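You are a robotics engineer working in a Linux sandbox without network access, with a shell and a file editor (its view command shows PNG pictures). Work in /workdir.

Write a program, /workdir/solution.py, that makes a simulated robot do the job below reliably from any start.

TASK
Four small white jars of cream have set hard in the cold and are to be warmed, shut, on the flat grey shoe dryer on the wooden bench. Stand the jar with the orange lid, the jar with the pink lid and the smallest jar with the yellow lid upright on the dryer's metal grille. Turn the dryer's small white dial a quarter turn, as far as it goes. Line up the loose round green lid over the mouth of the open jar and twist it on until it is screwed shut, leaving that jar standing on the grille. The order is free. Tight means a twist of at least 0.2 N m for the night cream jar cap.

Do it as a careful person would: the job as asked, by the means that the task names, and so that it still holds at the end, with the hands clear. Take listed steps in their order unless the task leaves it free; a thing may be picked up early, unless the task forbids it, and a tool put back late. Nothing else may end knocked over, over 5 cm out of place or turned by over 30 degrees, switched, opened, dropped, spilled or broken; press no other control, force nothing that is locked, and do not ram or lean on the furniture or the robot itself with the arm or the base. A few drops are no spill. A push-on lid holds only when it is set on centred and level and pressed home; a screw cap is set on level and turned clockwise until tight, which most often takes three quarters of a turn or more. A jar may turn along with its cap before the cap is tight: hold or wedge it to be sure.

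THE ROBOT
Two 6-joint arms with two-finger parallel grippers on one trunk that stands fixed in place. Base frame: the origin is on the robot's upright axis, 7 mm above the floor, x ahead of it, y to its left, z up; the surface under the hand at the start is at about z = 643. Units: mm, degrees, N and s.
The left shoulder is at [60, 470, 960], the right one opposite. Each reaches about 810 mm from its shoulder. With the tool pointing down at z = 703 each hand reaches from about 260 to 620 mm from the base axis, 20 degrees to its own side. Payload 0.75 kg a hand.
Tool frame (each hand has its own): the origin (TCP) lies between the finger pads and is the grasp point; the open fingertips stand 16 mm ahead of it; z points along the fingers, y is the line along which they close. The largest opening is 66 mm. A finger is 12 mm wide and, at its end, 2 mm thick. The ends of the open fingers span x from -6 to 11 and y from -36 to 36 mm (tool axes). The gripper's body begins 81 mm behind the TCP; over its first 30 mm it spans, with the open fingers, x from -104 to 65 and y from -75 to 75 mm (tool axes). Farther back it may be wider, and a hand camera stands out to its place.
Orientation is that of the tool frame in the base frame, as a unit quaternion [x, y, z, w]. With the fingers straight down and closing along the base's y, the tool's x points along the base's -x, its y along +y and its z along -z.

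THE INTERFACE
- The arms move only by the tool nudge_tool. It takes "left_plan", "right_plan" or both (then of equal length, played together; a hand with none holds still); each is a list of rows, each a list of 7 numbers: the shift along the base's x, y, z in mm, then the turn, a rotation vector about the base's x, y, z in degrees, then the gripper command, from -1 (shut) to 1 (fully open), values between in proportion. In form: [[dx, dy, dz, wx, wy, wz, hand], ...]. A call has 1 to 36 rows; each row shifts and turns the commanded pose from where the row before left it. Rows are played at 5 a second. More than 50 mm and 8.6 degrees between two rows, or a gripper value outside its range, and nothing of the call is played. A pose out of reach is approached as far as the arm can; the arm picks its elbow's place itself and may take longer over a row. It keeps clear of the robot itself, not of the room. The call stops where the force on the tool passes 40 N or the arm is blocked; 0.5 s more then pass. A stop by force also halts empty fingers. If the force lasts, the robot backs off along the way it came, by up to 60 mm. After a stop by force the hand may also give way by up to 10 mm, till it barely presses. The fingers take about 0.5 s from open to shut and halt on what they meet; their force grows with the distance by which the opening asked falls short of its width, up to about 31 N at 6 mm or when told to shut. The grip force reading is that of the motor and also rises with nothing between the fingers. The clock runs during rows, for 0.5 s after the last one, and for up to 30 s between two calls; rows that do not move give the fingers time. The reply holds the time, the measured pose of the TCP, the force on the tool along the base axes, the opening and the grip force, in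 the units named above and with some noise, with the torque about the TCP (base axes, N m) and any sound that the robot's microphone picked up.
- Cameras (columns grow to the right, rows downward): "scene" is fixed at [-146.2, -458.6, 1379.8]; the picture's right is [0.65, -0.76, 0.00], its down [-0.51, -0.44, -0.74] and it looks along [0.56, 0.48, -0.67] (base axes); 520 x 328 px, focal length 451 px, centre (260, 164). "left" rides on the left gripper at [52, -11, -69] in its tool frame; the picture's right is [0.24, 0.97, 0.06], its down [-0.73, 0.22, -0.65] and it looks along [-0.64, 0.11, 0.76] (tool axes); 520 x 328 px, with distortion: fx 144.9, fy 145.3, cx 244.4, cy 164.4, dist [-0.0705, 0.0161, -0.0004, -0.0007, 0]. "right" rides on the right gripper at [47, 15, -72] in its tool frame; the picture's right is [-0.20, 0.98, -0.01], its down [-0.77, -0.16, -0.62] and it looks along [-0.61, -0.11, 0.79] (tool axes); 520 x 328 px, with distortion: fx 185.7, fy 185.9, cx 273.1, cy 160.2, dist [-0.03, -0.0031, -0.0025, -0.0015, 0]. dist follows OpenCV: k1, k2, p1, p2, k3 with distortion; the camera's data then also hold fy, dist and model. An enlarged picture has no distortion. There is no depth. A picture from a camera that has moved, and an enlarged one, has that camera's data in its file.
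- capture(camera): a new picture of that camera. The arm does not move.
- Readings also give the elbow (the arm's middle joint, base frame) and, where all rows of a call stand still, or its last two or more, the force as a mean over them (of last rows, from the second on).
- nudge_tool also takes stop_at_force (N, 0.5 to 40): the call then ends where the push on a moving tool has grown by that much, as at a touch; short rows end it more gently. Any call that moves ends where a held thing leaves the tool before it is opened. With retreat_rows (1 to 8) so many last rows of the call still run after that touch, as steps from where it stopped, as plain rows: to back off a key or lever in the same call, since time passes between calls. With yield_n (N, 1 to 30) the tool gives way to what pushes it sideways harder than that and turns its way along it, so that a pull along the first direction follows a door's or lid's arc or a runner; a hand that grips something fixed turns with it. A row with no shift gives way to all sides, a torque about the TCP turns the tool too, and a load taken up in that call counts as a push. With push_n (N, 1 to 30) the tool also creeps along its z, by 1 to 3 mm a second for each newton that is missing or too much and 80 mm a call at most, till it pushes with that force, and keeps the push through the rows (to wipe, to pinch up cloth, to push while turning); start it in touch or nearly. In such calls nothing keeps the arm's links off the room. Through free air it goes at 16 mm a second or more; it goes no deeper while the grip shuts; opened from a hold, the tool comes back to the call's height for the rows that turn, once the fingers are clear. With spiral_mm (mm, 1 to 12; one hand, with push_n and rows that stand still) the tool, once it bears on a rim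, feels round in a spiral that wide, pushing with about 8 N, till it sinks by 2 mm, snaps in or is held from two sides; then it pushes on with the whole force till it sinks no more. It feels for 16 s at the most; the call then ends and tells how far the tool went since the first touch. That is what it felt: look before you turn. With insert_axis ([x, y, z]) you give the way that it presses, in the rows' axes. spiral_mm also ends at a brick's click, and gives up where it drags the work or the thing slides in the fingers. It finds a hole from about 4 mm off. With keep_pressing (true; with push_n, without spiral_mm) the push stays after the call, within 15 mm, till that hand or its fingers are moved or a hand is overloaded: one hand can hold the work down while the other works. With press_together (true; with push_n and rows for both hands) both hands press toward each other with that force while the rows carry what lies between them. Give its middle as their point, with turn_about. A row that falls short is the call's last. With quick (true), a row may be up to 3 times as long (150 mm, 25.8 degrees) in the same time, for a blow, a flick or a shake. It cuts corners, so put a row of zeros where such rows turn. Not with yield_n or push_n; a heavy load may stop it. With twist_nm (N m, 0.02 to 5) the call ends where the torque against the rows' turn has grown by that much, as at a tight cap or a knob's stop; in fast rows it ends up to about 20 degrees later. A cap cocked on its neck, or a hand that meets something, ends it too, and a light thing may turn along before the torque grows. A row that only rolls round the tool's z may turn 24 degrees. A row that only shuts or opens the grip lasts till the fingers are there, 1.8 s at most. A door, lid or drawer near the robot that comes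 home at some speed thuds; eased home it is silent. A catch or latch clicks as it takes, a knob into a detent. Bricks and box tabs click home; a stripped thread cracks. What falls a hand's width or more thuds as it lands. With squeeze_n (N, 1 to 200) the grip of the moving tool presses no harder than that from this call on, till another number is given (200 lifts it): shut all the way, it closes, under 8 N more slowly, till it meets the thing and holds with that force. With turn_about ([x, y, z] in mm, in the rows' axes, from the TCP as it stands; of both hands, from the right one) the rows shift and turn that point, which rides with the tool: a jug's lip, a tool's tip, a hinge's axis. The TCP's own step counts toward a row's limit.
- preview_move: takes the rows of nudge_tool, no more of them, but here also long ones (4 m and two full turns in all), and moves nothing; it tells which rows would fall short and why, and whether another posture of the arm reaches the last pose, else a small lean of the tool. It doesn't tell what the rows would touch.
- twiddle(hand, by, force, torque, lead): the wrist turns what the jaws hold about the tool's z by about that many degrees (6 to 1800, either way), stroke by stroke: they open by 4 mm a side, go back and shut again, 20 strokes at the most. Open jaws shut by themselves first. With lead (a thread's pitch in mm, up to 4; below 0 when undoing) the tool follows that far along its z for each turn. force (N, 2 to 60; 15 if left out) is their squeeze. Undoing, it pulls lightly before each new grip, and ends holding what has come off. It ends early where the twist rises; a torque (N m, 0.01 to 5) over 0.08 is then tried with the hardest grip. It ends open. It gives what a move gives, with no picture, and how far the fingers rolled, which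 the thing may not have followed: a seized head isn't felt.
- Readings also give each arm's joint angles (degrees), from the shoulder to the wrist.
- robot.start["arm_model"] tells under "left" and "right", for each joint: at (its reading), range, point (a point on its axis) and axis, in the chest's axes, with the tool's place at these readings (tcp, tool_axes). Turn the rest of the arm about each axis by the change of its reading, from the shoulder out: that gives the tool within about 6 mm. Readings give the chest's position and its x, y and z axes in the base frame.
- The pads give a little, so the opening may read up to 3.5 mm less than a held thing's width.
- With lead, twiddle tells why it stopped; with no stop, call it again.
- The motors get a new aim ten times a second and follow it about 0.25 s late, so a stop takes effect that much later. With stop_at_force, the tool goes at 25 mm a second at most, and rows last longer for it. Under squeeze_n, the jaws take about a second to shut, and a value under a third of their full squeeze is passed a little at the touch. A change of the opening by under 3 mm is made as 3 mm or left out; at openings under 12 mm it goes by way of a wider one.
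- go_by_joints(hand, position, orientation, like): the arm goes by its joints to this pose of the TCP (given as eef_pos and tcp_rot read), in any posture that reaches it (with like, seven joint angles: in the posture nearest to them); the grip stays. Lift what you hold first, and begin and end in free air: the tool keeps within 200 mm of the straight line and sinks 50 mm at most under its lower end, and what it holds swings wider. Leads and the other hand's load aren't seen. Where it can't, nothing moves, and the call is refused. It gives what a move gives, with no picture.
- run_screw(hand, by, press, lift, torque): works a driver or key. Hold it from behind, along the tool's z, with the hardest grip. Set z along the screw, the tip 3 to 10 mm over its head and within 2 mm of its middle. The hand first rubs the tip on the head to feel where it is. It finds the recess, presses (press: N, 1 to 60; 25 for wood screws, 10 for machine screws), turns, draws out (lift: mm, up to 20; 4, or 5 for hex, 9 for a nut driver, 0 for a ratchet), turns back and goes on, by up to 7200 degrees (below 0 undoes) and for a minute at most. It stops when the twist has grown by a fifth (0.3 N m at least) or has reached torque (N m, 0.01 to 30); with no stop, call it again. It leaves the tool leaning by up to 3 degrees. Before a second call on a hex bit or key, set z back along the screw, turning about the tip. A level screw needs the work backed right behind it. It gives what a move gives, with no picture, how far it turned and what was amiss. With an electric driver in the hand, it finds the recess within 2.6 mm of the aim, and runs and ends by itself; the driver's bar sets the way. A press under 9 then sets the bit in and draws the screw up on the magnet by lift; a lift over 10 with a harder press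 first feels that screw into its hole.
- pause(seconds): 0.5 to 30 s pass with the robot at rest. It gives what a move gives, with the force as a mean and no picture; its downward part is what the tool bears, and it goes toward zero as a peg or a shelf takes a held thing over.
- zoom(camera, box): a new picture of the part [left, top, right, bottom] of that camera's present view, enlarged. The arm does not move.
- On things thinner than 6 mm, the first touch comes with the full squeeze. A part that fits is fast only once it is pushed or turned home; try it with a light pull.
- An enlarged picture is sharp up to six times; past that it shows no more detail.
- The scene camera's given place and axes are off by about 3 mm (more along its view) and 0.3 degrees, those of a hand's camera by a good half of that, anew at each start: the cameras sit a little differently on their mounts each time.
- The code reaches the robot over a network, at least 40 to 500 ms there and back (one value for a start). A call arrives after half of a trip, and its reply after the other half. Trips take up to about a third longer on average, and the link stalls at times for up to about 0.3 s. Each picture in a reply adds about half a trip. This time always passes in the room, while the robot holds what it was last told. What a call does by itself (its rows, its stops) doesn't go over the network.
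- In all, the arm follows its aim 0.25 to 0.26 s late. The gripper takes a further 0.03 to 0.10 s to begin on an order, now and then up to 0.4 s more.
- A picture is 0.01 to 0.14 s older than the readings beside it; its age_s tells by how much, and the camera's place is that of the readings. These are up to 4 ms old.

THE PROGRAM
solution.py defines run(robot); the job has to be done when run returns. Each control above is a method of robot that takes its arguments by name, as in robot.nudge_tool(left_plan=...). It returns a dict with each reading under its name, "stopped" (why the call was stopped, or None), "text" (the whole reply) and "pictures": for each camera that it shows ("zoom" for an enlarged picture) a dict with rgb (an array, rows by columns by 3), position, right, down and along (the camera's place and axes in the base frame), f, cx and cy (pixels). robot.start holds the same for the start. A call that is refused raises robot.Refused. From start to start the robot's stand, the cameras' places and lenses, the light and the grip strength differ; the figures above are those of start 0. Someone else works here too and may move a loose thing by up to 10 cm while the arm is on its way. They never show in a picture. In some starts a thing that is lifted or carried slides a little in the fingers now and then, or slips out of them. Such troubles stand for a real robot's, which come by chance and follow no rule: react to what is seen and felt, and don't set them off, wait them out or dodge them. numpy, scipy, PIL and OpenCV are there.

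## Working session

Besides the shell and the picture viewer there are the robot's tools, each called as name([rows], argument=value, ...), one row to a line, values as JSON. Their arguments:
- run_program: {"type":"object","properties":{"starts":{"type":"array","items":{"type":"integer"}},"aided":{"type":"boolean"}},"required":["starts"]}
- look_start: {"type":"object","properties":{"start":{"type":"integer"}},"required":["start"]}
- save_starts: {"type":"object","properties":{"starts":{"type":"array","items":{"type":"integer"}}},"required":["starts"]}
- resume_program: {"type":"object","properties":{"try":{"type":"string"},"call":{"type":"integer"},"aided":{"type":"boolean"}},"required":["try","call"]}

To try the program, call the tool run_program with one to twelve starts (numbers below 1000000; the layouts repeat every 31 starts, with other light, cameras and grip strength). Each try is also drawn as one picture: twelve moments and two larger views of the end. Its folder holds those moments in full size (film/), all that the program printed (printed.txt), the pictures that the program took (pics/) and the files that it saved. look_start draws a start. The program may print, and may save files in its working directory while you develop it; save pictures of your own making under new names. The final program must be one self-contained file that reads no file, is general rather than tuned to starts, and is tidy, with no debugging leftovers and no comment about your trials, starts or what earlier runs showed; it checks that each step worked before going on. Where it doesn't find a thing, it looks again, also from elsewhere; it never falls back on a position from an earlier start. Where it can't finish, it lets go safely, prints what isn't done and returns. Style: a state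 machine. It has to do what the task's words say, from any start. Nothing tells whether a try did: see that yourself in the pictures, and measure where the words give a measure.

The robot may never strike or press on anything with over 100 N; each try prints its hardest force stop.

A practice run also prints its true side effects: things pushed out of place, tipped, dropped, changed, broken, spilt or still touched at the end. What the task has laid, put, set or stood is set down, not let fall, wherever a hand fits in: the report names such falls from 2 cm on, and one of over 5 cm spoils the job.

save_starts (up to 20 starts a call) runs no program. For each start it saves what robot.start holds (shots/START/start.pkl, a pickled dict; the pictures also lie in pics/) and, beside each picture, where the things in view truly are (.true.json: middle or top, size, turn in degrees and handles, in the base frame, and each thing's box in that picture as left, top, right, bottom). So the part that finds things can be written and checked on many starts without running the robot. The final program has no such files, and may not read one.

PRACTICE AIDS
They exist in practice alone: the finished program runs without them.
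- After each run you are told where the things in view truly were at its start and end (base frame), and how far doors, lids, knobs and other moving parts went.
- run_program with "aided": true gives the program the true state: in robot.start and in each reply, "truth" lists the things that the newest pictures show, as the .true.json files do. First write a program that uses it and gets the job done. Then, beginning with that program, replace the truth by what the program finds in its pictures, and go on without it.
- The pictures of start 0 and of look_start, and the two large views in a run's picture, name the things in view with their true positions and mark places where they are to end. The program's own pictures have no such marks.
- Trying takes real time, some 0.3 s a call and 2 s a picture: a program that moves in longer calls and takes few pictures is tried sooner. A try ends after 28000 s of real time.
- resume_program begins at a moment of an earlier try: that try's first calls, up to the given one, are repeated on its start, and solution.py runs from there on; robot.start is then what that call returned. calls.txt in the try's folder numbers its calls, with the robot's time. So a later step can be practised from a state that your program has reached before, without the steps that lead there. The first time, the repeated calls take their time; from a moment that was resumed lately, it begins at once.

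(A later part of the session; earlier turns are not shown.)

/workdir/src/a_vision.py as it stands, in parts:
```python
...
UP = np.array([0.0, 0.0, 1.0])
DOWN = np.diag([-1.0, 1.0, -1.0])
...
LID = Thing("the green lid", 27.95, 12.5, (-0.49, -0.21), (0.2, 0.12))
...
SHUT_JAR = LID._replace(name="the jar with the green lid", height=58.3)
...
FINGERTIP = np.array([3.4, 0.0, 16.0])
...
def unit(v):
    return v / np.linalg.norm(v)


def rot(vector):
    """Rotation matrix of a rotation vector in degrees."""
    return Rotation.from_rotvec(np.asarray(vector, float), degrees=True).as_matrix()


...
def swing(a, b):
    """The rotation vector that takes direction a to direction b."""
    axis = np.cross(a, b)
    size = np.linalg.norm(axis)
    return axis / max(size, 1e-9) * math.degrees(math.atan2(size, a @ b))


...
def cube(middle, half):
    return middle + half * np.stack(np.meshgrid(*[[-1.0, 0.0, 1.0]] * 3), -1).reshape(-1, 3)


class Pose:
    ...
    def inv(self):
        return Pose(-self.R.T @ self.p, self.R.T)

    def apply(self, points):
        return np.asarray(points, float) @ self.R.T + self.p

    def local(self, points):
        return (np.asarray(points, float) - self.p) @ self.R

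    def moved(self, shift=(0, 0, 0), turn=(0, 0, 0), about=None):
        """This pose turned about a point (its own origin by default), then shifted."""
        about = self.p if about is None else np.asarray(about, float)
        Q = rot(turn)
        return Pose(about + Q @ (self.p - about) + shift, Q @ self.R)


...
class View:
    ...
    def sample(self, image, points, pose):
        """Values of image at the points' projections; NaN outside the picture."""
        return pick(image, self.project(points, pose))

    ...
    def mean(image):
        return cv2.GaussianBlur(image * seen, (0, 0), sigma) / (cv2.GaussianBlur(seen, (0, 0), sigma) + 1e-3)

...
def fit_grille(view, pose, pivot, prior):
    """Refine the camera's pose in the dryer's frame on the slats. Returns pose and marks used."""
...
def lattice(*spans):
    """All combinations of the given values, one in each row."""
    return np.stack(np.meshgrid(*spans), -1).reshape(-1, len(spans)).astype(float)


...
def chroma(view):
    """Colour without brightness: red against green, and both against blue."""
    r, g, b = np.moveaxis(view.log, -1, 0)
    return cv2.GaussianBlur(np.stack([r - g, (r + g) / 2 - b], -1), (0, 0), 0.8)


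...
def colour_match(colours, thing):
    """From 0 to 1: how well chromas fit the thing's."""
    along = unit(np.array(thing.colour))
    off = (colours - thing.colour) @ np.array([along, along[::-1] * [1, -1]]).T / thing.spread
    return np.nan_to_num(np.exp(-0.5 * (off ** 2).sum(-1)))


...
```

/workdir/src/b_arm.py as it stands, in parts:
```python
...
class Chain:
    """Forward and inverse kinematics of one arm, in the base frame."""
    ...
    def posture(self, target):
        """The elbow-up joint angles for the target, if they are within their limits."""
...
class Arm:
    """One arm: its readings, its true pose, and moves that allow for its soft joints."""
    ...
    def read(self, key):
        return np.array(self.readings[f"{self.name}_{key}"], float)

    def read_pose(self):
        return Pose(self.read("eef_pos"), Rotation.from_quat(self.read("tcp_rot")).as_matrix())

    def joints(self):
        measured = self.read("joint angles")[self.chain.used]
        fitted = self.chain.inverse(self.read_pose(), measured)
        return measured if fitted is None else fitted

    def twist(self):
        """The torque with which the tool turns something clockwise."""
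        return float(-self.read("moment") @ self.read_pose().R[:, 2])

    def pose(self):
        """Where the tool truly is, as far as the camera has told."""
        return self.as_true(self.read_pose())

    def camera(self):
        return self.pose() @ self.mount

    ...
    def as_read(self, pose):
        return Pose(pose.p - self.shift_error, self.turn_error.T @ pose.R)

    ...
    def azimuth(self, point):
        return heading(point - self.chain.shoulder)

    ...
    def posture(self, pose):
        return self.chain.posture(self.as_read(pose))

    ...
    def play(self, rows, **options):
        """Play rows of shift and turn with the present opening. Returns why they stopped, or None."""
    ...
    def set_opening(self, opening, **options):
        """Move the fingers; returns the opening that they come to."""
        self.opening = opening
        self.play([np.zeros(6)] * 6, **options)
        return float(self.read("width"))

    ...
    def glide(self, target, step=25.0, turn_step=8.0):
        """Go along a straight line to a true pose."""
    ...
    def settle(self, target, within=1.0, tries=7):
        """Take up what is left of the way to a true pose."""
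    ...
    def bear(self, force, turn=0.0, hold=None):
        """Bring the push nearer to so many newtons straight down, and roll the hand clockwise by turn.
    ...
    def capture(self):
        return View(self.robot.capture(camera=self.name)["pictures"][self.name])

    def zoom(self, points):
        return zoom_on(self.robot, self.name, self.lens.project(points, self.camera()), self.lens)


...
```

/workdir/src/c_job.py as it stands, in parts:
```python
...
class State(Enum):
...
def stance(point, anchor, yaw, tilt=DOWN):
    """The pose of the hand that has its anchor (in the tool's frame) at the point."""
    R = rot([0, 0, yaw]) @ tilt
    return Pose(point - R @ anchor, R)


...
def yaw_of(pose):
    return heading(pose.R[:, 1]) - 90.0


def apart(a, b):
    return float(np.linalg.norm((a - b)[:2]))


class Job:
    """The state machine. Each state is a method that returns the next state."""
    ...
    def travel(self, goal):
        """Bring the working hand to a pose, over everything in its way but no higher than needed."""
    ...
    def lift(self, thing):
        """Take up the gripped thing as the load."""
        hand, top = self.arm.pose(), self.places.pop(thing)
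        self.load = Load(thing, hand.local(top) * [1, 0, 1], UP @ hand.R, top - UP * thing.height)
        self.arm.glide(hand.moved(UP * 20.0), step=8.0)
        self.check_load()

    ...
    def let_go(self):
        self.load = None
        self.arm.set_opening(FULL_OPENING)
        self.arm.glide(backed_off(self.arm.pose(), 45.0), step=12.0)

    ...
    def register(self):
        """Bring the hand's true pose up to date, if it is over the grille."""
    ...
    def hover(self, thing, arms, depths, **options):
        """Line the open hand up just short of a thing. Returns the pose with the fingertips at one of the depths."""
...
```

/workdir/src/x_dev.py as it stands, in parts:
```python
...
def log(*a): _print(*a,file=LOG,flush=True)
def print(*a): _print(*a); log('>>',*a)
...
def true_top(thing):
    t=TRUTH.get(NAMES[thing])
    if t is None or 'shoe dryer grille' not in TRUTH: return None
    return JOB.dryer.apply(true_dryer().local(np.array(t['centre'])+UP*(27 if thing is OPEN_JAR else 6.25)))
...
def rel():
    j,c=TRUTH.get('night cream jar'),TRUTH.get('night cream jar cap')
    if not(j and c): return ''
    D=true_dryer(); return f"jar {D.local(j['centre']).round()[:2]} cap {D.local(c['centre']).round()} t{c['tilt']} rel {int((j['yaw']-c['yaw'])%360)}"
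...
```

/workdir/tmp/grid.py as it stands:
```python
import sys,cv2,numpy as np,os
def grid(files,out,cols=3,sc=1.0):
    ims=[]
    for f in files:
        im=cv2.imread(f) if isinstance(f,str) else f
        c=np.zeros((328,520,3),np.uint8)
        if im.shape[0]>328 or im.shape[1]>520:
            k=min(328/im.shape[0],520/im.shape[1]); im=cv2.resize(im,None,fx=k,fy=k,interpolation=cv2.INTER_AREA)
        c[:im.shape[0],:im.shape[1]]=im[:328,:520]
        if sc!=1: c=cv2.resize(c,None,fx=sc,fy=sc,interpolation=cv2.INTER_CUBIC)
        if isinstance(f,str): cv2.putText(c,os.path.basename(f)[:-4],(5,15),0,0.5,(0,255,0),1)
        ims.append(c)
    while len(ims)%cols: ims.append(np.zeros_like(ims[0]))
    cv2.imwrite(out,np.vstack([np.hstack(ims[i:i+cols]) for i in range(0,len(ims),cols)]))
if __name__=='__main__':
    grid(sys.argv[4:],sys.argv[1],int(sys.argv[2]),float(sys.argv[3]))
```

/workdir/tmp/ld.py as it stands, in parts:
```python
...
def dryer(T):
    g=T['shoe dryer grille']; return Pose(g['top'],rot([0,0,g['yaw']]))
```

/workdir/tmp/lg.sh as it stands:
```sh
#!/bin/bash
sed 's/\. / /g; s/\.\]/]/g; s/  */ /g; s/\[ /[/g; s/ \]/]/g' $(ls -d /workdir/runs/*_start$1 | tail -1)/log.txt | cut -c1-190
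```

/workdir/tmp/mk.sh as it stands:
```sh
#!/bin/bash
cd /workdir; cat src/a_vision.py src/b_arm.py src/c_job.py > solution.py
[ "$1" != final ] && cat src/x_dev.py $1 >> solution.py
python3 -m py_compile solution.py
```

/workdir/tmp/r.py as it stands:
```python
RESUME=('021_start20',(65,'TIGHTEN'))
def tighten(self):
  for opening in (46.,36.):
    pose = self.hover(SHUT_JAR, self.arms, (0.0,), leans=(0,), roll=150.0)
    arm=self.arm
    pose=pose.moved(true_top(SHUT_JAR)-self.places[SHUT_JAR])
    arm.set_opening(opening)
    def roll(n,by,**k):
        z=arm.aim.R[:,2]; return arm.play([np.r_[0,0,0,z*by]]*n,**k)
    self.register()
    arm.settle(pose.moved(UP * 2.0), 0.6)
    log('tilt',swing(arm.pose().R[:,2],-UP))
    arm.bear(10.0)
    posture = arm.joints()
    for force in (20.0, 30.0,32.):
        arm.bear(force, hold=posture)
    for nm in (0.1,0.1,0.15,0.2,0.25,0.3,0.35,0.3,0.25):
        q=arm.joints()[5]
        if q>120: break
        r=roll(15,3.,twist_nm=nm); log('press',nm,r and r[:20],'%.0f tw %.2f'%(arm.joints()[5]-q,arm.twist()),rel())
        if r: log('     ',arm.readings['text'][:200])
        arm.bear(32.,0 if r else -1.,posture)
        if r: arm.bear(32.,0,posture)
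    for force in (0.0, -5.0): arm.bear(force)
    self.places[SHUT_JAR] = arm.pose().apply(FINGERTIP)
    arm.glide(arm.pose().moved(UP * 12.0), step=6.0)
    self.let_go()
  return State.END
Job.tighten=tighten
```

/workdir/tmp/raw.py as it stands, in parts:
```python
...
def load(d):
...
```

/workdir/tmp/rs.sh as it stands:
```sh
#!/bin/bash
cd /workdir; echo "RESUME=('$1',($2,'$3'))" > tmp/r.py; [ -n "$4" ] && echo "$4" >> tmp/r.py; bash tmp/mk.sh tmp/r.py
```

resume_program(try="021_start20", call=65, aided=true)

```text
start 20: the program ran to its end; ended at 265 s after 85 calls; force stops 1, the hardest at 41 N; side effects: jar was pushed out of place; picture: runs/024_start20/film.png
truly, at the start (base frame, mm): chest rub jar middle [445.0, -526.0, 677.0], turned 176.0 degrees; shoe dryer grille top [560.0, -238.0, 701.0], turned -89.0 degrees; face cream jar middle [448.0, -41.0, 676.0], turned -179.0 degrees; shoe dryer dial middle [453.0, -425.0, 751.0], turned to 0.0 degrees (shut 0.0, open 90.0); night cream jar middle [464.0, -160.0, 728.0], turned -179.0 degrees; face cream jar cap middle [448.0, -41.0, 698.0], turned -179.0 degrees; shoe polisher switch middle [477.0, -709.0, 741.0], slid to -0.0 (shut 0.0, open 12.0); night cream jar cap middle [467.0, -330.0, 707.0], turned -179.0 degrees; polisher brush middle [557.0, -882.0, 786.0], turned to -0.0 degrees (shut 0.0, open 360.0); shoe polisher middle [555.0, -808.0, 751.0], turned -89.0 degrees; chest rub jar cap middle [445.0, -526.0, 700.0], turned 176.0 degrees; shoe dryer middle [561.0, -273.0, 696.0], turned -89.0 degrees
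truly, at the end (base frame, mm): shoe dryer grille top [560.0, -238.0, 701.0], turned -89.0 degrees; face cream jar middle [448.0, -41.0, 676.0], turned -179.0 degrees; shoe dryer dial middle [453.0, -425.0, 751.0], turned to 0.0 degrees (shut 0.0, open 90.0); night cream jar middle [413.0, -139.0, 728.0], turned 104.0 degrees; night cream jar cap middle [413.0, -139.0, 753.0], turned -28.0 degrees; face cream jar cap middle [448.0, -41.0, 698.0], turned -179.0 degrees; shoe dryer middle [561.0, -273.0, 696.0], turned -89.0 degrees; rubber duck middle [688.0, -43.0, 689.0], turned 163.0 degrees; lip balm jar cap middle [554.0, -544.0, 678.0], turned -175.0 degrees
truly, parts that move: shoe dryer dial turns from 0 (shut) to 90 (open) degrees: 0 at the start, 0 to 0 on the way, 0 at the end; shoe polisher switch slides from 0 (shut) to 12 (open) mm: -0 at the start, -0 to -0 on the way, -0 at the end; polisher brush turns from 0 (shut) to 360 (open) degrees: -0 at the start, -0 to -0 on the way, -0 at the end
```

```bash
cd /workdir && bash tmp/lg.sh 20
```

```text
 plan right [-85 -96 77] lean 0 q [40 45 77 -4 58 -151] gap 61.0
 correct [-1.8 0.1 -0.9] [-0.1 -0.3 0.4]
 measure greenJ [-87.7 -98.9 55.8] err [0.1 -1.4 -2.4]
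 measure greenJ [-87.7 -99 57.4] err [0 -1.6 -0.8]
 correct [1.2 -0.2 0.1] [-0.1 0.1 -0.4]
tilt [-0 0.1 0]
 bear 10 [-87 -99 58] F [4 3 7] tw 0.01 jar [-88 -97] cap [-88 -97 52] t0 rel 94
 bear 20 [-87 -99 58] F [10 6 16] tw -0.05 [-0 -0 -0] jar [-88 -97] cap [-88 -97 52] t0 rel 94
 bear 30 [-87 -99 57] F [6 4 23] tw -0.04 [-0 0.1 -0.2] jar [-88 -98] cap [-88 -98 52] t0 rel 94
 bear 32 [-87 -99 57] F [3 2 27] tw -0.11 [-0 -0 -0.1] jar [-88 -98] cap [-88 -98 52] t0 rel 94
 STOP call 84 stopped in row 14 (right hand): the torque grew by the amount asked; the commanded pose is now the measured one
press 0.1 stopped in row 14 (r 36 tw -0.07 jar [-86 -100] cap [-86 -100 52] t0 rel 126
 t: 103.8
left_eef_pos: [291.3, 469.6, 990.2]
left_tcp_rot: [0.003, 1.0, 0.0, 0.0]
left_force: [2.4, -0.1, 0.1]
left_moment: [-0.08, -0.11, 0.04]
left_width: 65.9
left_grip_force: 0.1
left_joint angles
 bear 32 [-85 -101 57] F [14 13 17] tw -0.05 [0.2 -0.2 -0.8] jar [-85 -100] cap [-85 -100 52] t0 rel 126
 bear 32 [-85 -101 57] F [7 7 23] tw -0.09 [0.1 -0.1 -1] jar [-85 -101] cap [-85 -101 52] t0 rel 126
 STOP call 87 stopped in row 7 (right hand): the torque grew by the amount asked; the commanded pose is now the measured one
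press 0.1 stopped in row 7 (ri 15 tw 0.00 jar [-83 -104] cap [-83 -104 52] t0 rel 128
 t: 110.7
left_eef_pos: [291.3, 469.6, 990.2]
left_tcp_rot: [0.003, 1.0, 0.0, 0.0]
left_force: [2.0, -0.3, 0.8]
left_moment: [-0.08, -0.12, 0.06]
left_width: 65.9
left_grip_force: 0.0
left_joint angles
 bear 32 [-82 -104 57] F [2 2 16] tw -0.09 [0.2 -0.4 -0.9] jar [-82 -104] cap [-82 -104 52] t0 rel 128
 bear 32 [-82 -105 57] F [17 17 26] tw -0.16 [0.3 -0.4 -1] jar [-82 -104] cap [-82 -104 52] t0 rel 128
press 0.15 None 45 tw 0.18 jar [-78 -111] cap [-78 -111 52] t0 rel 130
 bear 32 [-78 -111 57] F [4 4 30] tw -0.04 [0.6 -1.3 0.1] jar [-78 -111] cap [-78 -111 52] t0 rel 130
 STOP call 92 stopped in row 13 (right hand): the torque grew by the amount asked; the commanded pose is now the measured one
press 0.2 stopped in row 13 (r 35 tw -0.08 jar [-77 -116] cap [-77 -116 52] t0 rel 130
 t: 126.7
left_eef_pos: [291.3, 469.7, 990.2]
left_tcp_rot: [0.003, 1.0, 0.0, 0.0]
left_force: [2.1, -0.5, 0.2]
left_moment: [-0.06, -0.12, 0.07]
left_width: 65.9
left_grip_force: 0.1
left_joint angles
 bear 32 [-77 -115 57] F [-2 -1 18] tw -0.05 [0.6 -0.9 1.2] jar [-77 -116] cap [-77 -116 52] t0 rel 130
 bear 32 [-77 -115 57] F [9 8 28] tw 0.06 [0.5 -0.8 1] jar [-77 -116] cap [-77 -116 52] t0 rel 130
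press 0.25 None 45 tw 0.07 jar [-82 -125] cap [-83 -124 53] t2 rel 131
 bear 32 [-83 -123 58] F [-0 7 31] tw 0.06 [1.4 -0.9 1.4] jar [-82 -124] cap [-83 -124 53] t2 rel 131
press 0.3 None 44 tw 0.07 jar [-87 -121] cap [-87 -121 52] t1 rel 131
 bear 32 [-88 -120 58] F [4 13 32] tw 0.05 [1.4 -0.9 1.8] jar [-87 -120] cap [-88 -120 53] t2 rel 131
press 0.35 None 43 tw 0.20 jar [-88 -118] cap [-88 -118 52] t1 rel 131
 bear 32 [-89 -117 58] F [-12 -2 32] tw 0.05 [1.1 -0.4 2.8] jar [-88 -118] cap [-88 -117 52] t1 rel 131
press 0.3 None 44 tw 0.13 jar [-86 -111] cap [-85 -111 52] t0 rel 131
 bear 32 [-86 -109 57] F [-5 0 33] tw -0.08 [0.4 -0.2 2.4] jar [-85 -111] cap [-85 -111 52] t0 rel 132
 bear 0 [-86 -109 58] F [-4 1 18] tw -0.01 jar [-85 -110] cap [-85 -110 52] t1 rel 132
 bear -5 [-85 -104 58] F [-2 0 2] tw -0.05 jar [-85 -105] cap [-85 -105 52] t0 rel 132
 plan right [-85 -107 74] lean 0 q [40 44 79 -4 56 -152] gap 58.0
 correct [-1.2 0.7 -0.4] [-0.2 -0 0.4]
 measure greenJ [-85.1 -104.6 54.6] err [-0.3 -0.1 -3.7]
 measure greenJ [-85.1 -105.9 57] err [-0.3 -1.3 -1.2]
 correct [0.9 -0.7 0.2] [0.1 -0.1 -0.3]
tilt [-0 0.1 0]
 bear 10 [-85 -106 57] F [-3 -2 7] tw 0.01 jar [-85 -105] cap [-85 -105 52] t0 rel 131
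 bear 20 [-85 -106 57] F [-2 -3 13] tw -0.01 [-0 0.1 0.1] jar [-85 -105] cap [-85 -105 52] t0 rel 132
 bear 30 [-85 -106 57] F [15 12 27] tw -0.10 [-0 0.1 -0.2] jar [-85 -105] cap [-85 -105 52] t0 rel 132
 bear 32 [-85 -106 57] F [2 -0 26] tw -0.13 [-0 0.1 -0.2] jar [-85 -105] cap [-85 -105 52] t0 rel 131
 STOP call 127 stopped in row 7 (right hand): the torque grew by the amount asked; the commanded pose is now the measured one
press 0.1 stopped in row 7 (ri 13 tw -0.06 jar [-86 -108] cap [-86 -108 52] t0 rel 131
 t: 196.2
left_eef_pos: [291.3, 469.6, 990.2]
left_tcp_rot: [0.003, 1.0, 0.0, 0.0]
left_force: [1.7, -0.3, 0.8]
left_moment: [-0.06, -0.11, 0.04]
left_width: 65.9
left_grip_force: 0.0
left_joint angles
 bear 32 [-86 -110 57] F [6 6 16] tw -0.05 [0.3 0.4 -0.8] jar [-86 -108] cap [-86 -108 52] t0 rel 131
 bear 32 [-86 -110 57] F [13 13 25] tw -0.15 [0.3 0.4 -0.9] jar [-86 -108] cap [-86 -108 52] t0 rel 131
 STOP call 130 stopped in row 11 (right hand): the torque grew by the amount asked; the commanded pose is now the measured one
press 0.1 stopped in row 11 (r 30 tw -0.05 jar [-84 -109] cap [-84 -109 52] t0 rel 131
 t: 205.7
left_eef_pos: [291.3, 469.6, 990.2]
left_tcp_rot: [0.003, 1.0, 0.0, 0.0]
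left_force: [2.5, -0.7, 0.2]
left_moment: [-0.09, -0.13, 0.03]
left_width: 65.9
left_grip_force: 0.0
left_joint angles
 bear 32 [-89 -117 57] F [10 11 16] tw 0.01 [1.4 -0.1 -1.1] jar [-84 -109] cap [-84 -109 52] t0 rel 131
 bear 32 [-88 -117 57] F [6 10 24] tw -0.01 [1.2 0.2 -1.1] jar [-84 -109] cap [-84 -109 52] t0 rel 131
press 0.15 None 45 tw 0.14 jar [-70 -115] cap [-70 -115 52] t0 rel 131
 bear 32 [-83 -122 57] F [-5 2 28] tw -0.04 [1.4 -0.6 -0.1] jar [-70 -115] cap [-70 -115 52] t0 rel 131
press 0.2 None 44 tw 0.10 jar [-59 -125] cap [-59 -125 52] t0 rel 131
 bear 32 [-79 -124 57] F [-3 -0 34] tw -0.08 [1.1 -0.9 1.6] jar [-59 -126] cap [-59 -125 52] t0 rel 131
press 0.25 None 44 tw 0.22 jar [-55 -137] cap [-55 -137 52] t0 rel 131
 bear 32 [-78 -122 56] F [0 -0 36] tw -0.12 [0.5 -0.7 2.5] jar [-55 -137] cap [-55 -136 52] t1 rel 132
press 0.3 None 43 tw 0.23 jar [-59 -145] cap [-59 -145 52] t0 rel 131
 bear 32 [-77 -115 56] F [-8 -13 35] tw 0.03 [-0.5 -0 2.5] jar [-59 -145] cap [-59 -145 52] t0 rel 131
 STOP call 141 stopped in row 13 (right hand): the force on the tool passed its limit at 41 N (the readings are from after the stop); the commanded pose is now the m
press 0.35 stopped in row 13 (r 32 tw -0.00 jar [-81 -153] cap [-81 -153 52] t0 rel 131
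 t: 244.6
left_eef_pos: [291.2, 469.7, 990.2]
left_tcp_rot: [0.003, 1.0, 0.0, 0.0]
left_force: [2.9, -0.2, 0.6]
left_moment: [-0.08, -0.11, 0.05]
left_width: 65.9
left_grip_force: 0.1
left_joint angles
 bear 32 [-81 -118 56] F [-1 -2 21] tw -0.24 [-0.3 0.7 1.9] jar [-81 -153] cap [-81 -153 52] t0 rel 132
 bear 32 [-81 -118 56] F [8 7 27] tw -0.16 [-0.2 0.5 1.6] jar [-81 -153] cap [-81 -153 52] t0 rel 132
press 0.3 None 44 tw 0.24 jar [-95 -150] cap [-95 -149 52] t1 rel 131
 bear 32 [-76 -119 56] F [-8 -11 34] tw 0.08 [0.1 -0.9 2.9] jar [-95 -149] cap [-95 -149 52] t1 rel 131
 bear 0 [-82 -115 57] F [-11 -12 11] tw 0.08 jar [-100 -146] cap [-100 -146 52] t0 rel 132
 bear -5 [-85 -114 57] F [-4 -3 1] tw 0.04 jar [-102 -145] cap [-102 -145 52] t0 rel 132
end call 150 t 265.1 cpu 2 jar [-102 -145] cap [-102 -145 52] t0 rel 132
```

```bash
cd /workdir && cat > tmp/q.py <<'E'
import pickle
S=pickle.load(open('runs/021_start20/snap.pkl','rb'))['start']
m=S['arm_model']['left']
for k in m: print(k,m[k])
E
python3 tmp/q.py; python3 tmp/grid.py tmp/g.png 3 1.0 $(for s in 5 13 16 22 8 20 0 6 11; do echo shots/$s/pics/000_scene.png; done)
```

```text
at [66.7, 51.76, 0.0, 32.99, 0.12, 96.25, 66.61]
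range [[-175.0, 175.0], [-104.0, 70.0], [0.0, 0.0], [2.0, 178.0], [-175.0, 175.0], [-105.0, 126.0], [-175.0, 175.0]]
point [[60.0, 470.0, -48.1], [60.0, 470.0, 0.0], [60.0, 470.0, 0.0], [167.8, 219.8, 138.9], [246.6, 36.8, 157.2], [286.0, -54.6, 166.4], [285.1, -53.0, 61.7]]
axis [[0.0, 0.0, -1.0], [0.9184, 0.3956, 0.0], [0.0, 0.0, 0.0], [0.9184, 0.3956, 0.0], [-0.3939, 0.9146, -0.0915], [0.9185, 0.3954, -0.0021], [0.0088, -0.0152, 0.9998]]
slides [False, False, False, False, False, False, False]
tcp [284.3, -51.6, -33.3]
tool_axes [[-1.0, 0.0008, 0.008], [0.001, 0.9999, 0.0152], [-0.008, 0.0152, -0.9999]]
```

View /workdir/tmp/g.png

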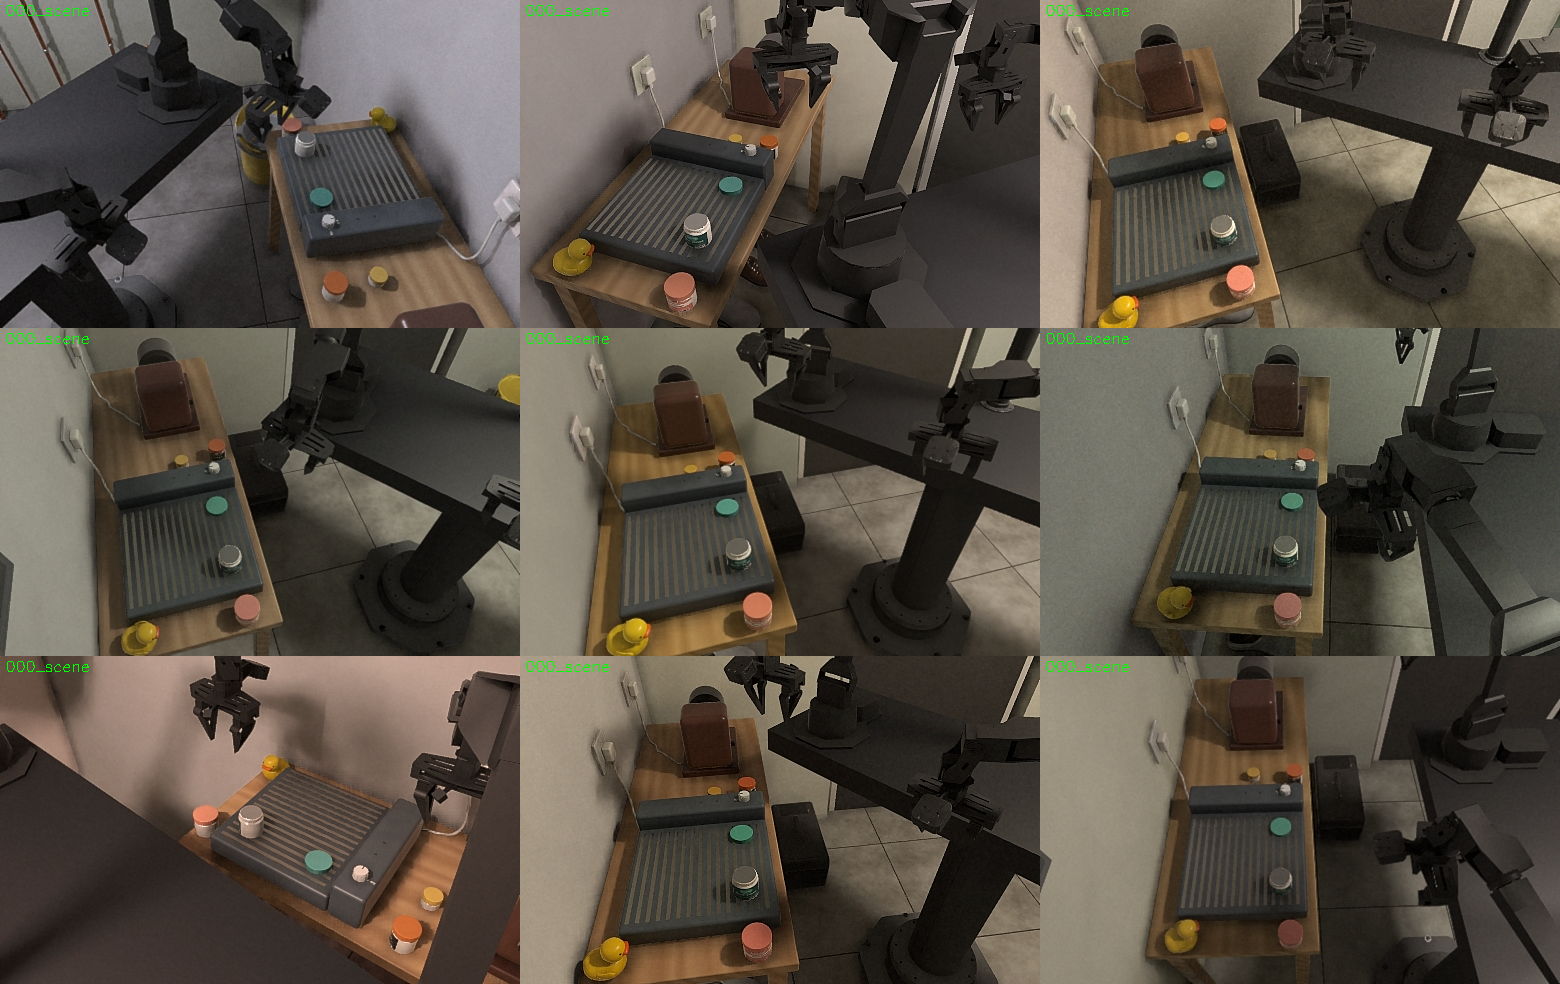

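```bash
cd /workdir && cat > tmp/x2.py <<'E'
def margin(self, q):
    return min(*(q - self.limits[:, 0]), *(self.limits[:, 1] - q), abs(q[4]) / 4 - 1.0, (80.0 - abs(q[3])) / 4)
Chain.margin=margin
def leap(self, pose):
    self.aim, self.lag = self.as_read(pose), np.zeros(6)
    like = np.zeros(7); like[self.chain.used] = self.posture(pose)
    log('leap',like)
    r=self.robot.go_by_joints(hand=self.name, position=self.aim.p.tolist(), orientation=Rotation.from_matrix(self.aim.R).as_quat().tolist(), like=like.tolist())
    self.readings.update(r); log(r['stopped'],self.joints())
Arm.leap=leap
def spot_skirt(view, camera, cast, tops):
    match = colour_match(chroma(view) - cast.astype(np.float32), LID).astype(np.float32)
    toward = unit((camera.p - tops.mean(0)) * [1, 1, 0])
    most = math.degrees(math.acos(LID.radius / apart(camera.p, tops.mean(0))))
    arc = rot(np.outer(np.linspace(-most, most, 13), UP)) @ toward
    def level(radius, depths, ways):
        points = np.vstack([ways * radius - UP * depth for depth in depths])
        return np.nan_to_num(view.sample(match, tops[:, None] + points, camera)).mean(1)
    score = (level(LID.radius - 1.0, (2.0, 10.5), arc) - level(LID.radius, (-2.0, 14.5), arc[2:-2])
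             + level(LID.radius - 1.5, (4.0, 8.0), arc[::12]) - level(LID.radius + 1.5, (4.0, 8.0), arc[::12])) / 2
    return tops[score.argmax()], score.max()
def tighten(self):
    A=self.arm; B=[a for a in self.arms if a is not A][0]
    self.grip(LID if 0 else SHUT_JAR,[A],leans=(0,),roll=ROLL)
    self.lift(SHUT_JAR)
    top=self.load.origin.copy(); top[2]=930.
    way=unit((top-B.chain.shoulder)*[1,1,0]); top=top-way*max(apart(top,B.chain.shoulder)-730,0)
    self.travel(stance(top,self.load.top,yaw_of(A.pose())))
    def side(top,back): return stance(top-UP*40,UP*back,B.azimuth(top),rot([0,-90,0])@DOWN)
    B.leap(side(top,110.))
    for back,reach in((90.,36.),(52.,12.)):
        B.settle(side(top,back),2.)
        view=B.zoom(cube(top,30+reach)); span=np.linspace(-reach,reach,25)
        new,score=spot_skirt(view,B.camera(),A.cast,top+lattice(span,span,span)); log('skirt',new-top,score,B.joints()); top=new
    B.settle(side(top,52.),1.5); B.glide(side(top,0.),step=6.); B.settle(side(top,0.),2.,3)
    B.capture(); self.robot.capture(camera='scene')
    log('B',B.set_opening(0.,squeeze_n=200),rel(),A.read('force'),B.read('force'))
    for i in range(40):
        z=A.aim.R[:,2]; A.play([np.r_[0,0,0,z*1.5]]*2+[np.zeros(6)]*2)
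        log('q6 %.1f tw %.2f B %.2f'%(A.joints()[5],A.twist(),B.read('moment')[2]),rel(),A.read('force').round(),'crack' in A.readings['text'])
        if 'crack' in A.readings['text']: break
    return State.END
ROLL=60.
_grip=Job.grip
def grip(self, thing, arms, **options):
    grasp = self.hover(thing, arms, (10.5,), **options)
    self.arm.glide(grasp, step=6.0)
    self.arm.settle(grasp, 1.5, tries=3)
    self.arm.set_opening(0.0, squeeze_n=200)
Job.grip=grip
Job.tighten=tighten
E
bash tmp/rs.sh 021_start20 65 TIGHTEN "$(cat tmp/x2.py)"
```

```text
(no output)
```

resume_program(try="021_start20", call=65, aided=true)

```text
start 20: the program ran to its end; ended at 179 s after 81 calls; force stops 0; side effects: jar was pushed out of place; jar is still touched; cap of jar is still touched; picture: runs/025_start20/film.png
truly, at the start (base frame, mm): chest rub jar middle [445.0, -526.0, 677.0], turned 176.0 degrees; shoe dryer grille top [560.0, -238.0, 701.0], turned -89.0 degrees; face cream jar middle [448.0, -41.0, 676.0], turned -179.0 degrees; shoe dryer dial middle [453.0, -425.0, 751.0], turned to 0.0 degrees (shut 0.0, open 90.0); night cream jar middle [464.0, -160.0, 728.0], turned -179.0 degrees; face cream jar cap middle [448.0, -41.0, 698.0], turned -179.0 degrees; shoe polisher switch middle [477.0, -709.0, 741.0], slid to -0.0 (shut 0.0, open 12.0); night cream jar cap middle [467.0, -330.0, 707.0], turned -179.0 degrees; polisher brush middle [557.0, -882.0, 786.0], turned to -0.0 degrees (shut 0.0, open 360.0); shoe polisher middle [555.0, -808.0, 751.0], turned -89.0 degrees; chest rub jar cap middle [445.0, -526.0, 700.0], turned 176.0 degrees; shoe dryer middle [561.0, -273.0, 696.0], turned -89.0 degrees
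truly, at the end (base frame, mm): shoe dryer grille top [560.0, -238.0, 701.0], turned -89.0 degrees; face cream jar middle [448.0, -41.0, 676.0], turned -179.0 degrees; shoe dryer dial middle [453.0, -425.0, 751.0], turned to 0.0 degrees (shut 0.0, open 90.0); night cream jar middle [435.0, -125.0, 908.0], turned 100.0 degrees; night cream jar cap middle [441.0, -127.0, 932.0], turned -41.0 degrees; face cream jar cap middle [448.0, -41.0, 698.0], turned -179.0 degrees; shoe dryer middle [561.0, -273.0, 696.0], turned -89.0 degrees; rubber duck middle [688.0, -43.0, 689.0], turned 163.0 degrees; chest rub jar cap middle [445.0, -526.0, 700.0], turned 176.0 degrees
truly, parts that move: shoe dryer dial turns from 0 (shut) to 90 (open) degrees: 0 at the start, 0 to 0 on the way, 0 at the end; shoe polisher switch slides from 0 (shut) to 12 (open) mm: -0 at the start, -0 to -0 on the way, -0 at the end; polisher brush turns from 0 (shut) to 360 (open) degrees: -0 at the start, -0 to -0 on the way, -0 at the end
```

```bash
cd /workdir && bash tmp/lg.sh 20; ls $(ls -d runs/*_start20 | tail -1)/pics/*.png | tail -5
```

```text
 plan right [-88 -93 67] lean 0 q [40 46 75 -4 58 -61] gap 51.0
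 correct [-1.2 -0.5 -1.2] [-0.2 -0.2 0.2]
 measure greenJ [-88.5 -98 54.7] err [-0.8 -0.5 -3.5]
 measure greenJ [-87.3 -98.5 56.4] err [0.4 -1 -1.9]
 shut 54.3 grip 25.6
 load [3.3 -0.6 4.5] [0 0.3 -57] w 54.3 err [-0.6 -0.7 -3.9]
leap [57.2 43.4 0 101.9 -0 -55.3 -0.1]
None [56.9 43.7 102.6 -0.1 -54.7 0]
skirt [-3 -21 -3] 0.38584048 [57.3 45.5 96.7 0.4 -51.9 -0.2]
skirt [2 1 12] 0.36002862 [58.2 53.3 79.8 -0.2 -43.3 0.1]
 shut 53.7 grip 25.3
B 53.7 jar [-96 -105] cap [-96 -105 224] t0 rel 94 [1.9 0.5 -8.8] [-7 12.3 5.7]
q6 -58.2 tw 0.13 B -0.04 jar [-95 -104] cap [-95 -104 224] t0 rel 99 [8 4 -6] False
q6 -54.9 tw 0.06 B -0.04 jar [-94 -103] cap [-94 -103 224] t0 rel 106 [9 6 -6] False
q6 -52.1 tw 0.04 B -0.03 jar [-93 -103] cap [-93 -103 226] t1 rel 111 [-8 -11 -13] False
q6 -49.4 tw 0.15 B -0.07 jar [-93 -103] cap [-93 -103 226] t1 rel 114 [-6 -9 -12] False
q6 -46.3 tw 0.15 B -0.13 jar [-93 -103] cap [-93 -103 226] t1 rel 117 [-0 -1 -9] False
q6 -43.5 tw 0.18 B -0.16 jar [-92 -103] cap [-93 -103 226] t1 rel 120 [-4 -8 -11] False
q6 -40.5 tw 0.26 B -0.22 jar [-92 -103] cap [-93 -103 226] t1 rel 123 [13 8 -4] False
q6 -37.9 tw 0.31 B -0.26 jar [-92 -103] cap [-93 -103 226] t1 rel 125 [6 4 -6] False
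q6 -35.3 tw 0.32 B -0.24 jar [-92 -104] cap [-93 -104 226] t1 rel 128 [-4 -7 -11] False
q6 -32.6 tw 0.36 B -0.29 jar [-92 -104] cap [-93 -104 226] t1 rel 131 [8 4 -4] False
q6 -29.3 tw 0.34 B -0.29 jar [-92 -104] cap [-93 -104 226] t2 rel 134 [9 5 -5] False
q6 -26.5 tw 0.41 B -0.38 jar [-92 -104] cap [-93 -104 226] t2 rel 135 [15 9 -1] False
q6 -23.1 tw 0.43 B -0.42 jar [-92 -105] cap [-93 -104 226] t3 rel 139 [16 10 0] False
q6 -20.3 tw 0.38 B -0.27 jar [-92 -106] cap [-93 -105 227] t3 rel 140 [-7 -9 -11] False
q6 -16.2 tw 0.16 B -0.18 jar [-93 -107] cap [-95 -105 227] t5 rel 141 [14 12 -1] False
q6 -13.9 tw 0.29 B -0.26 jar [-94 -108] cap [-96 -106 228] t7 rel 141 [10 7 -3] False
q6 -11.6 tw 0.49 B -0.32 jar [-94 -108] cap [-96 -106 228] t7 rel 142 [5 2 -5] False
q6 -9.2 tw 0.60 B -0.59 jar [-95 -109] cap [-97 -106 228] t8 rel 142 [10 6 -2] False
q6 -7.0 tw 0.81 B -0.66 jar [-95 -109] cap [-97 -107 228] t8 rel 142 [-2 -4 -6] False
q6 -3.4 tw 0.66 B -0.58 jar [-96 -111] cap [-98 -108 228] t9 rel 141 [-7 -9 -11] False
q6 0.3 tw 0.58 B -0.51 jar [-97 -112] cap [-99 -109 228] t9 rel 142 [9 6 -3] False
q6 1.7 tw 0.88 B -0.80 jar [-97 -112] cap [-99 -109 228] t9 rel 142 [1 1 -6] False
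q6 4.3 tw 0.99 B -0.94 jar [-98 -113] cap [-100 -109 228] t9 rel 142 [-1 -2 -8] False
q6 8.0 tw 0.89 B -0.81 jar [-99 -113] cap [-101 -110 229] t9 rel 142 [-4 -4 -9] False
q6 10.5 tw 0.90 B -0.82 jar [-100 -114] cap [-101 -111 229] t9 rel 142 [-9 -7 -13] False
q6 14.3 tw 0.76 B -0.76 jar [-101 -115] cap [-103 -111 229] t10 rel 141 [8 9 -2] False
q6 17.4 tw 0.73 B -0.72 jar [-102 -116] cap [-103 -112 229] t10 rel 141 [10 10 -1] False
q6 20.5 tw 0.72 B -0.66 jar [-103 -117] cap [-104 -113 229] t10 rel 141 [5 7 -3] False
q6 24.0 tw 0.54 B -0.52 jar [-105 -117] cap [-105 -113 229] t10 rel 142 [11 14 -1] False
q6 26.8 tw 0.60 B -0.65 jar [-105 -118] cap [-106 -113 230] t10 rel 142 [4 6 -4] False
q6 28.8 tw 0.93 B -0.82 jar [-106 -118] cap [-106 -114 230] t10 rel 142 [-8 -5 -10] False
q6 31.5 tw 0.89 B -0.89 jar [-107 -119] cap [-107 -114 230] t11 rel 142 [-3 -0 -6] False
q6 35.6 tw 0.70 B -0.75 jar [-108 -119] cap [-108 -115 230] t11 rel 142 [1 4 -4] False
q6 38.3 tw 0.69 B -0.75 jar [-108 -120] cap [-108 -115 230] t11 rel 142 [-10 -5 -11] False
q6 40.3 tw 1.03 B -1.00 jar [-109 -120] cap [-109 -115 231] t11 rel 142 [-1 2 -5] False
q6 43.1 tw 1.04 B -0.97 jar [-110 -121] cap [-109 -116 231] t12 rel 142 [-8 -3 -9] False
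q6 46.7 tw 0.99 B -0.94 jar [-111 -121] cap [-110 -116 231] t12 rel 142 [5 10 -1] False
q6 49.6 tw 0.99 B -0.96 jar [-112 -122] cap [-111 -116 231] t13 rel 141 [-4 1 -6] False
q6 53.6 tw 0.62 B -0.69 jar [-114 -122] cap [-112 -117 231] t14 rel 141 [-7 0 -8] False
q6 55.9 tw 0.86 B -0.80 jar [-115 -123] cap [-113 -117 231] t14 rel 141 [1 6 -4] False
end call 146 t 178.9 cpu 1 jar [-115 -123] cap [-113 -117 231] t14 rel 141
runs/025_start20/pics/107_zoom.png
runs/025_start20/pics/115_zoom.png
runs/025_start20/pics/119_zoom.png
runs/025_start20/pics/125_left.png
runs/025_start20/pics/126_scene.png
```

```bash
cd /workdir && cp tmp/x2.py tmp/twohand_keep.py && cat > tmp/x1.py <<'E'
def tighten(self):
  for roll0 in (150.,60.,-30.):
    pose = self.hover(SHUT_JAR, self.arms, (0.0,), leans=(0,), roll=roll0)
    arm=self.arm
    pose=pose.moved(true_top(SHUT_JAR)-self.places[SHUT_JAR])
    arm.set_opening(46.)
    self.register()
    arm.settle(pose.moved(UP * 2.0), 0.6)
    def show():
        hand=self.dryer.inv()@arm.pose(); F,M=arm.read('force')@arm.read_pose().R,arm.read('moment')@arm.read_pose().R
        fit=fit_grille(arm.capture(),hand@arm.mount,hand.p,np.array([4.]*3+[2.]*3)); seen=fit[0]@arm.mount.inv()
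        log('      true tilt',(swing(-UP,seen.R[:,2])@seen.R)[:2],'read',(swing(-UP,hand.R[:,2])@hand.R)[:2],'lid in tool',seen.local(self.dryer.local(true_top(SHUT_JAR))),'F',F.round(),'M %.2f %.2f'%tuple(M[:2]))
    show()
    arm.bear(10.0); show()
    posture = arm.joints()
    for force in (20.0, 30.0,32.):
        arm.bear(force, hold=posture); show()
    for i in range(6):
        arm.bear(32.,12.,posture); show()
    for force in (0.0, -5.0): arm.bear(force)
    self.places[SHUT_JAR] = arm.pose().apply(FINGERTIP)
    arm.glide(arm.pose().moved(UP * 12.0), step=6.0)
    self.let_go()
  return State.END
Job.tighten=tighten
E
bash tmp/rs.sh 021_start20 65 TIGHTEN "$(cat tmp/x1.py)"
```

```text
(no output)
```

resume_program(try="021_start20", call=65, aided=true)

```text
start 20: the program ran to its end; ended at 198 s after 121 calls; force stops 0; side effects: none; picture: runs/026_start20/film.png
truly, at the start (base frame, mm): chest rub jar middle [445.0, -526.0, 677.0], turned 176.0 degrees; shoe dryer grille top [560.0, -238.0, 701.0], turned -89.0 degrees; face cream jar middle [448.0, -41.0, 676.0], turned -179.0 degrees; shoe dryer dial middle [453.0, -425.0, 751.0], turned to 0.0 degrees (shut 0.0, open 90.0); night cream jar middle [464.0, -160.0, 728.0], turned -179.0 degrees; face cream jar cap middle [448.0, -41.0, 698.0], turned -179.0 degrees; shoe polisher switch middle [477.0, -709.0, 741.0], slid to -0.0 (shut 0.0, open 12.0); night cream jar cap middle [467.0, -330.0, 707.0], turned -179.0 degrees; polisher brush middle [557.0, -882.0, 786.0], turned to -0.0 degrees (shut 0.0, open 360.0); shoe polisher middle [555.0, -808.0, 751.0], turned -89.0 degrees; chest rub jar cap middle [445.0, -526.0, 700.0], turned 176.0 degrees; shoe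 dryer middle [561.0, -273.0, 696.0], turned -89.0 degrees
truly, at the end (base frame, mm): shoe dryer grille top [560.0, -238.0, 701.0], turned -89.0 degrees; face cream jar middle [448.0, -41.0, 676.0], turned -179.0 degrees; shoe dryer dial middle [453.0, -425.0, 751.0], turned to 0.0 degrees (shut 0.0, open 90.0); night cream jar middle [450.0, -150.0, 728.0], turned -12.0 degrees; night cream jar cap middle [450.0, -150.0, 753.0], turned -145.0 degrees; face cream jar cap middle [448.0, -41.0, 698.0], turned -179.0 degrees; shoe dryer middle [561.0, -273.0, 696.0], turned -89.0 degrees; rubber duck middle [688.0, -43.0, 689.0], turned 163.0 degrees; chest rub jar cap middle [445.0, -526.0, 700.0], turned 176.0 degrees
truly, parts that move: shoe dryer dial turns from 0 (shut) to 90 (open) degrees: 0 at the start, 0 to 0 on the way, 0 at the end; shoe polisher switch slides from 0 (shut) to 12 (open) mm: -0 at the start, -0 to -0 on the way, -0 at the end; polisher brush turns from 0 (shut) to 360 (open) degrees: -0 at the start, -0 to -0 on the way, -0 at the end
```

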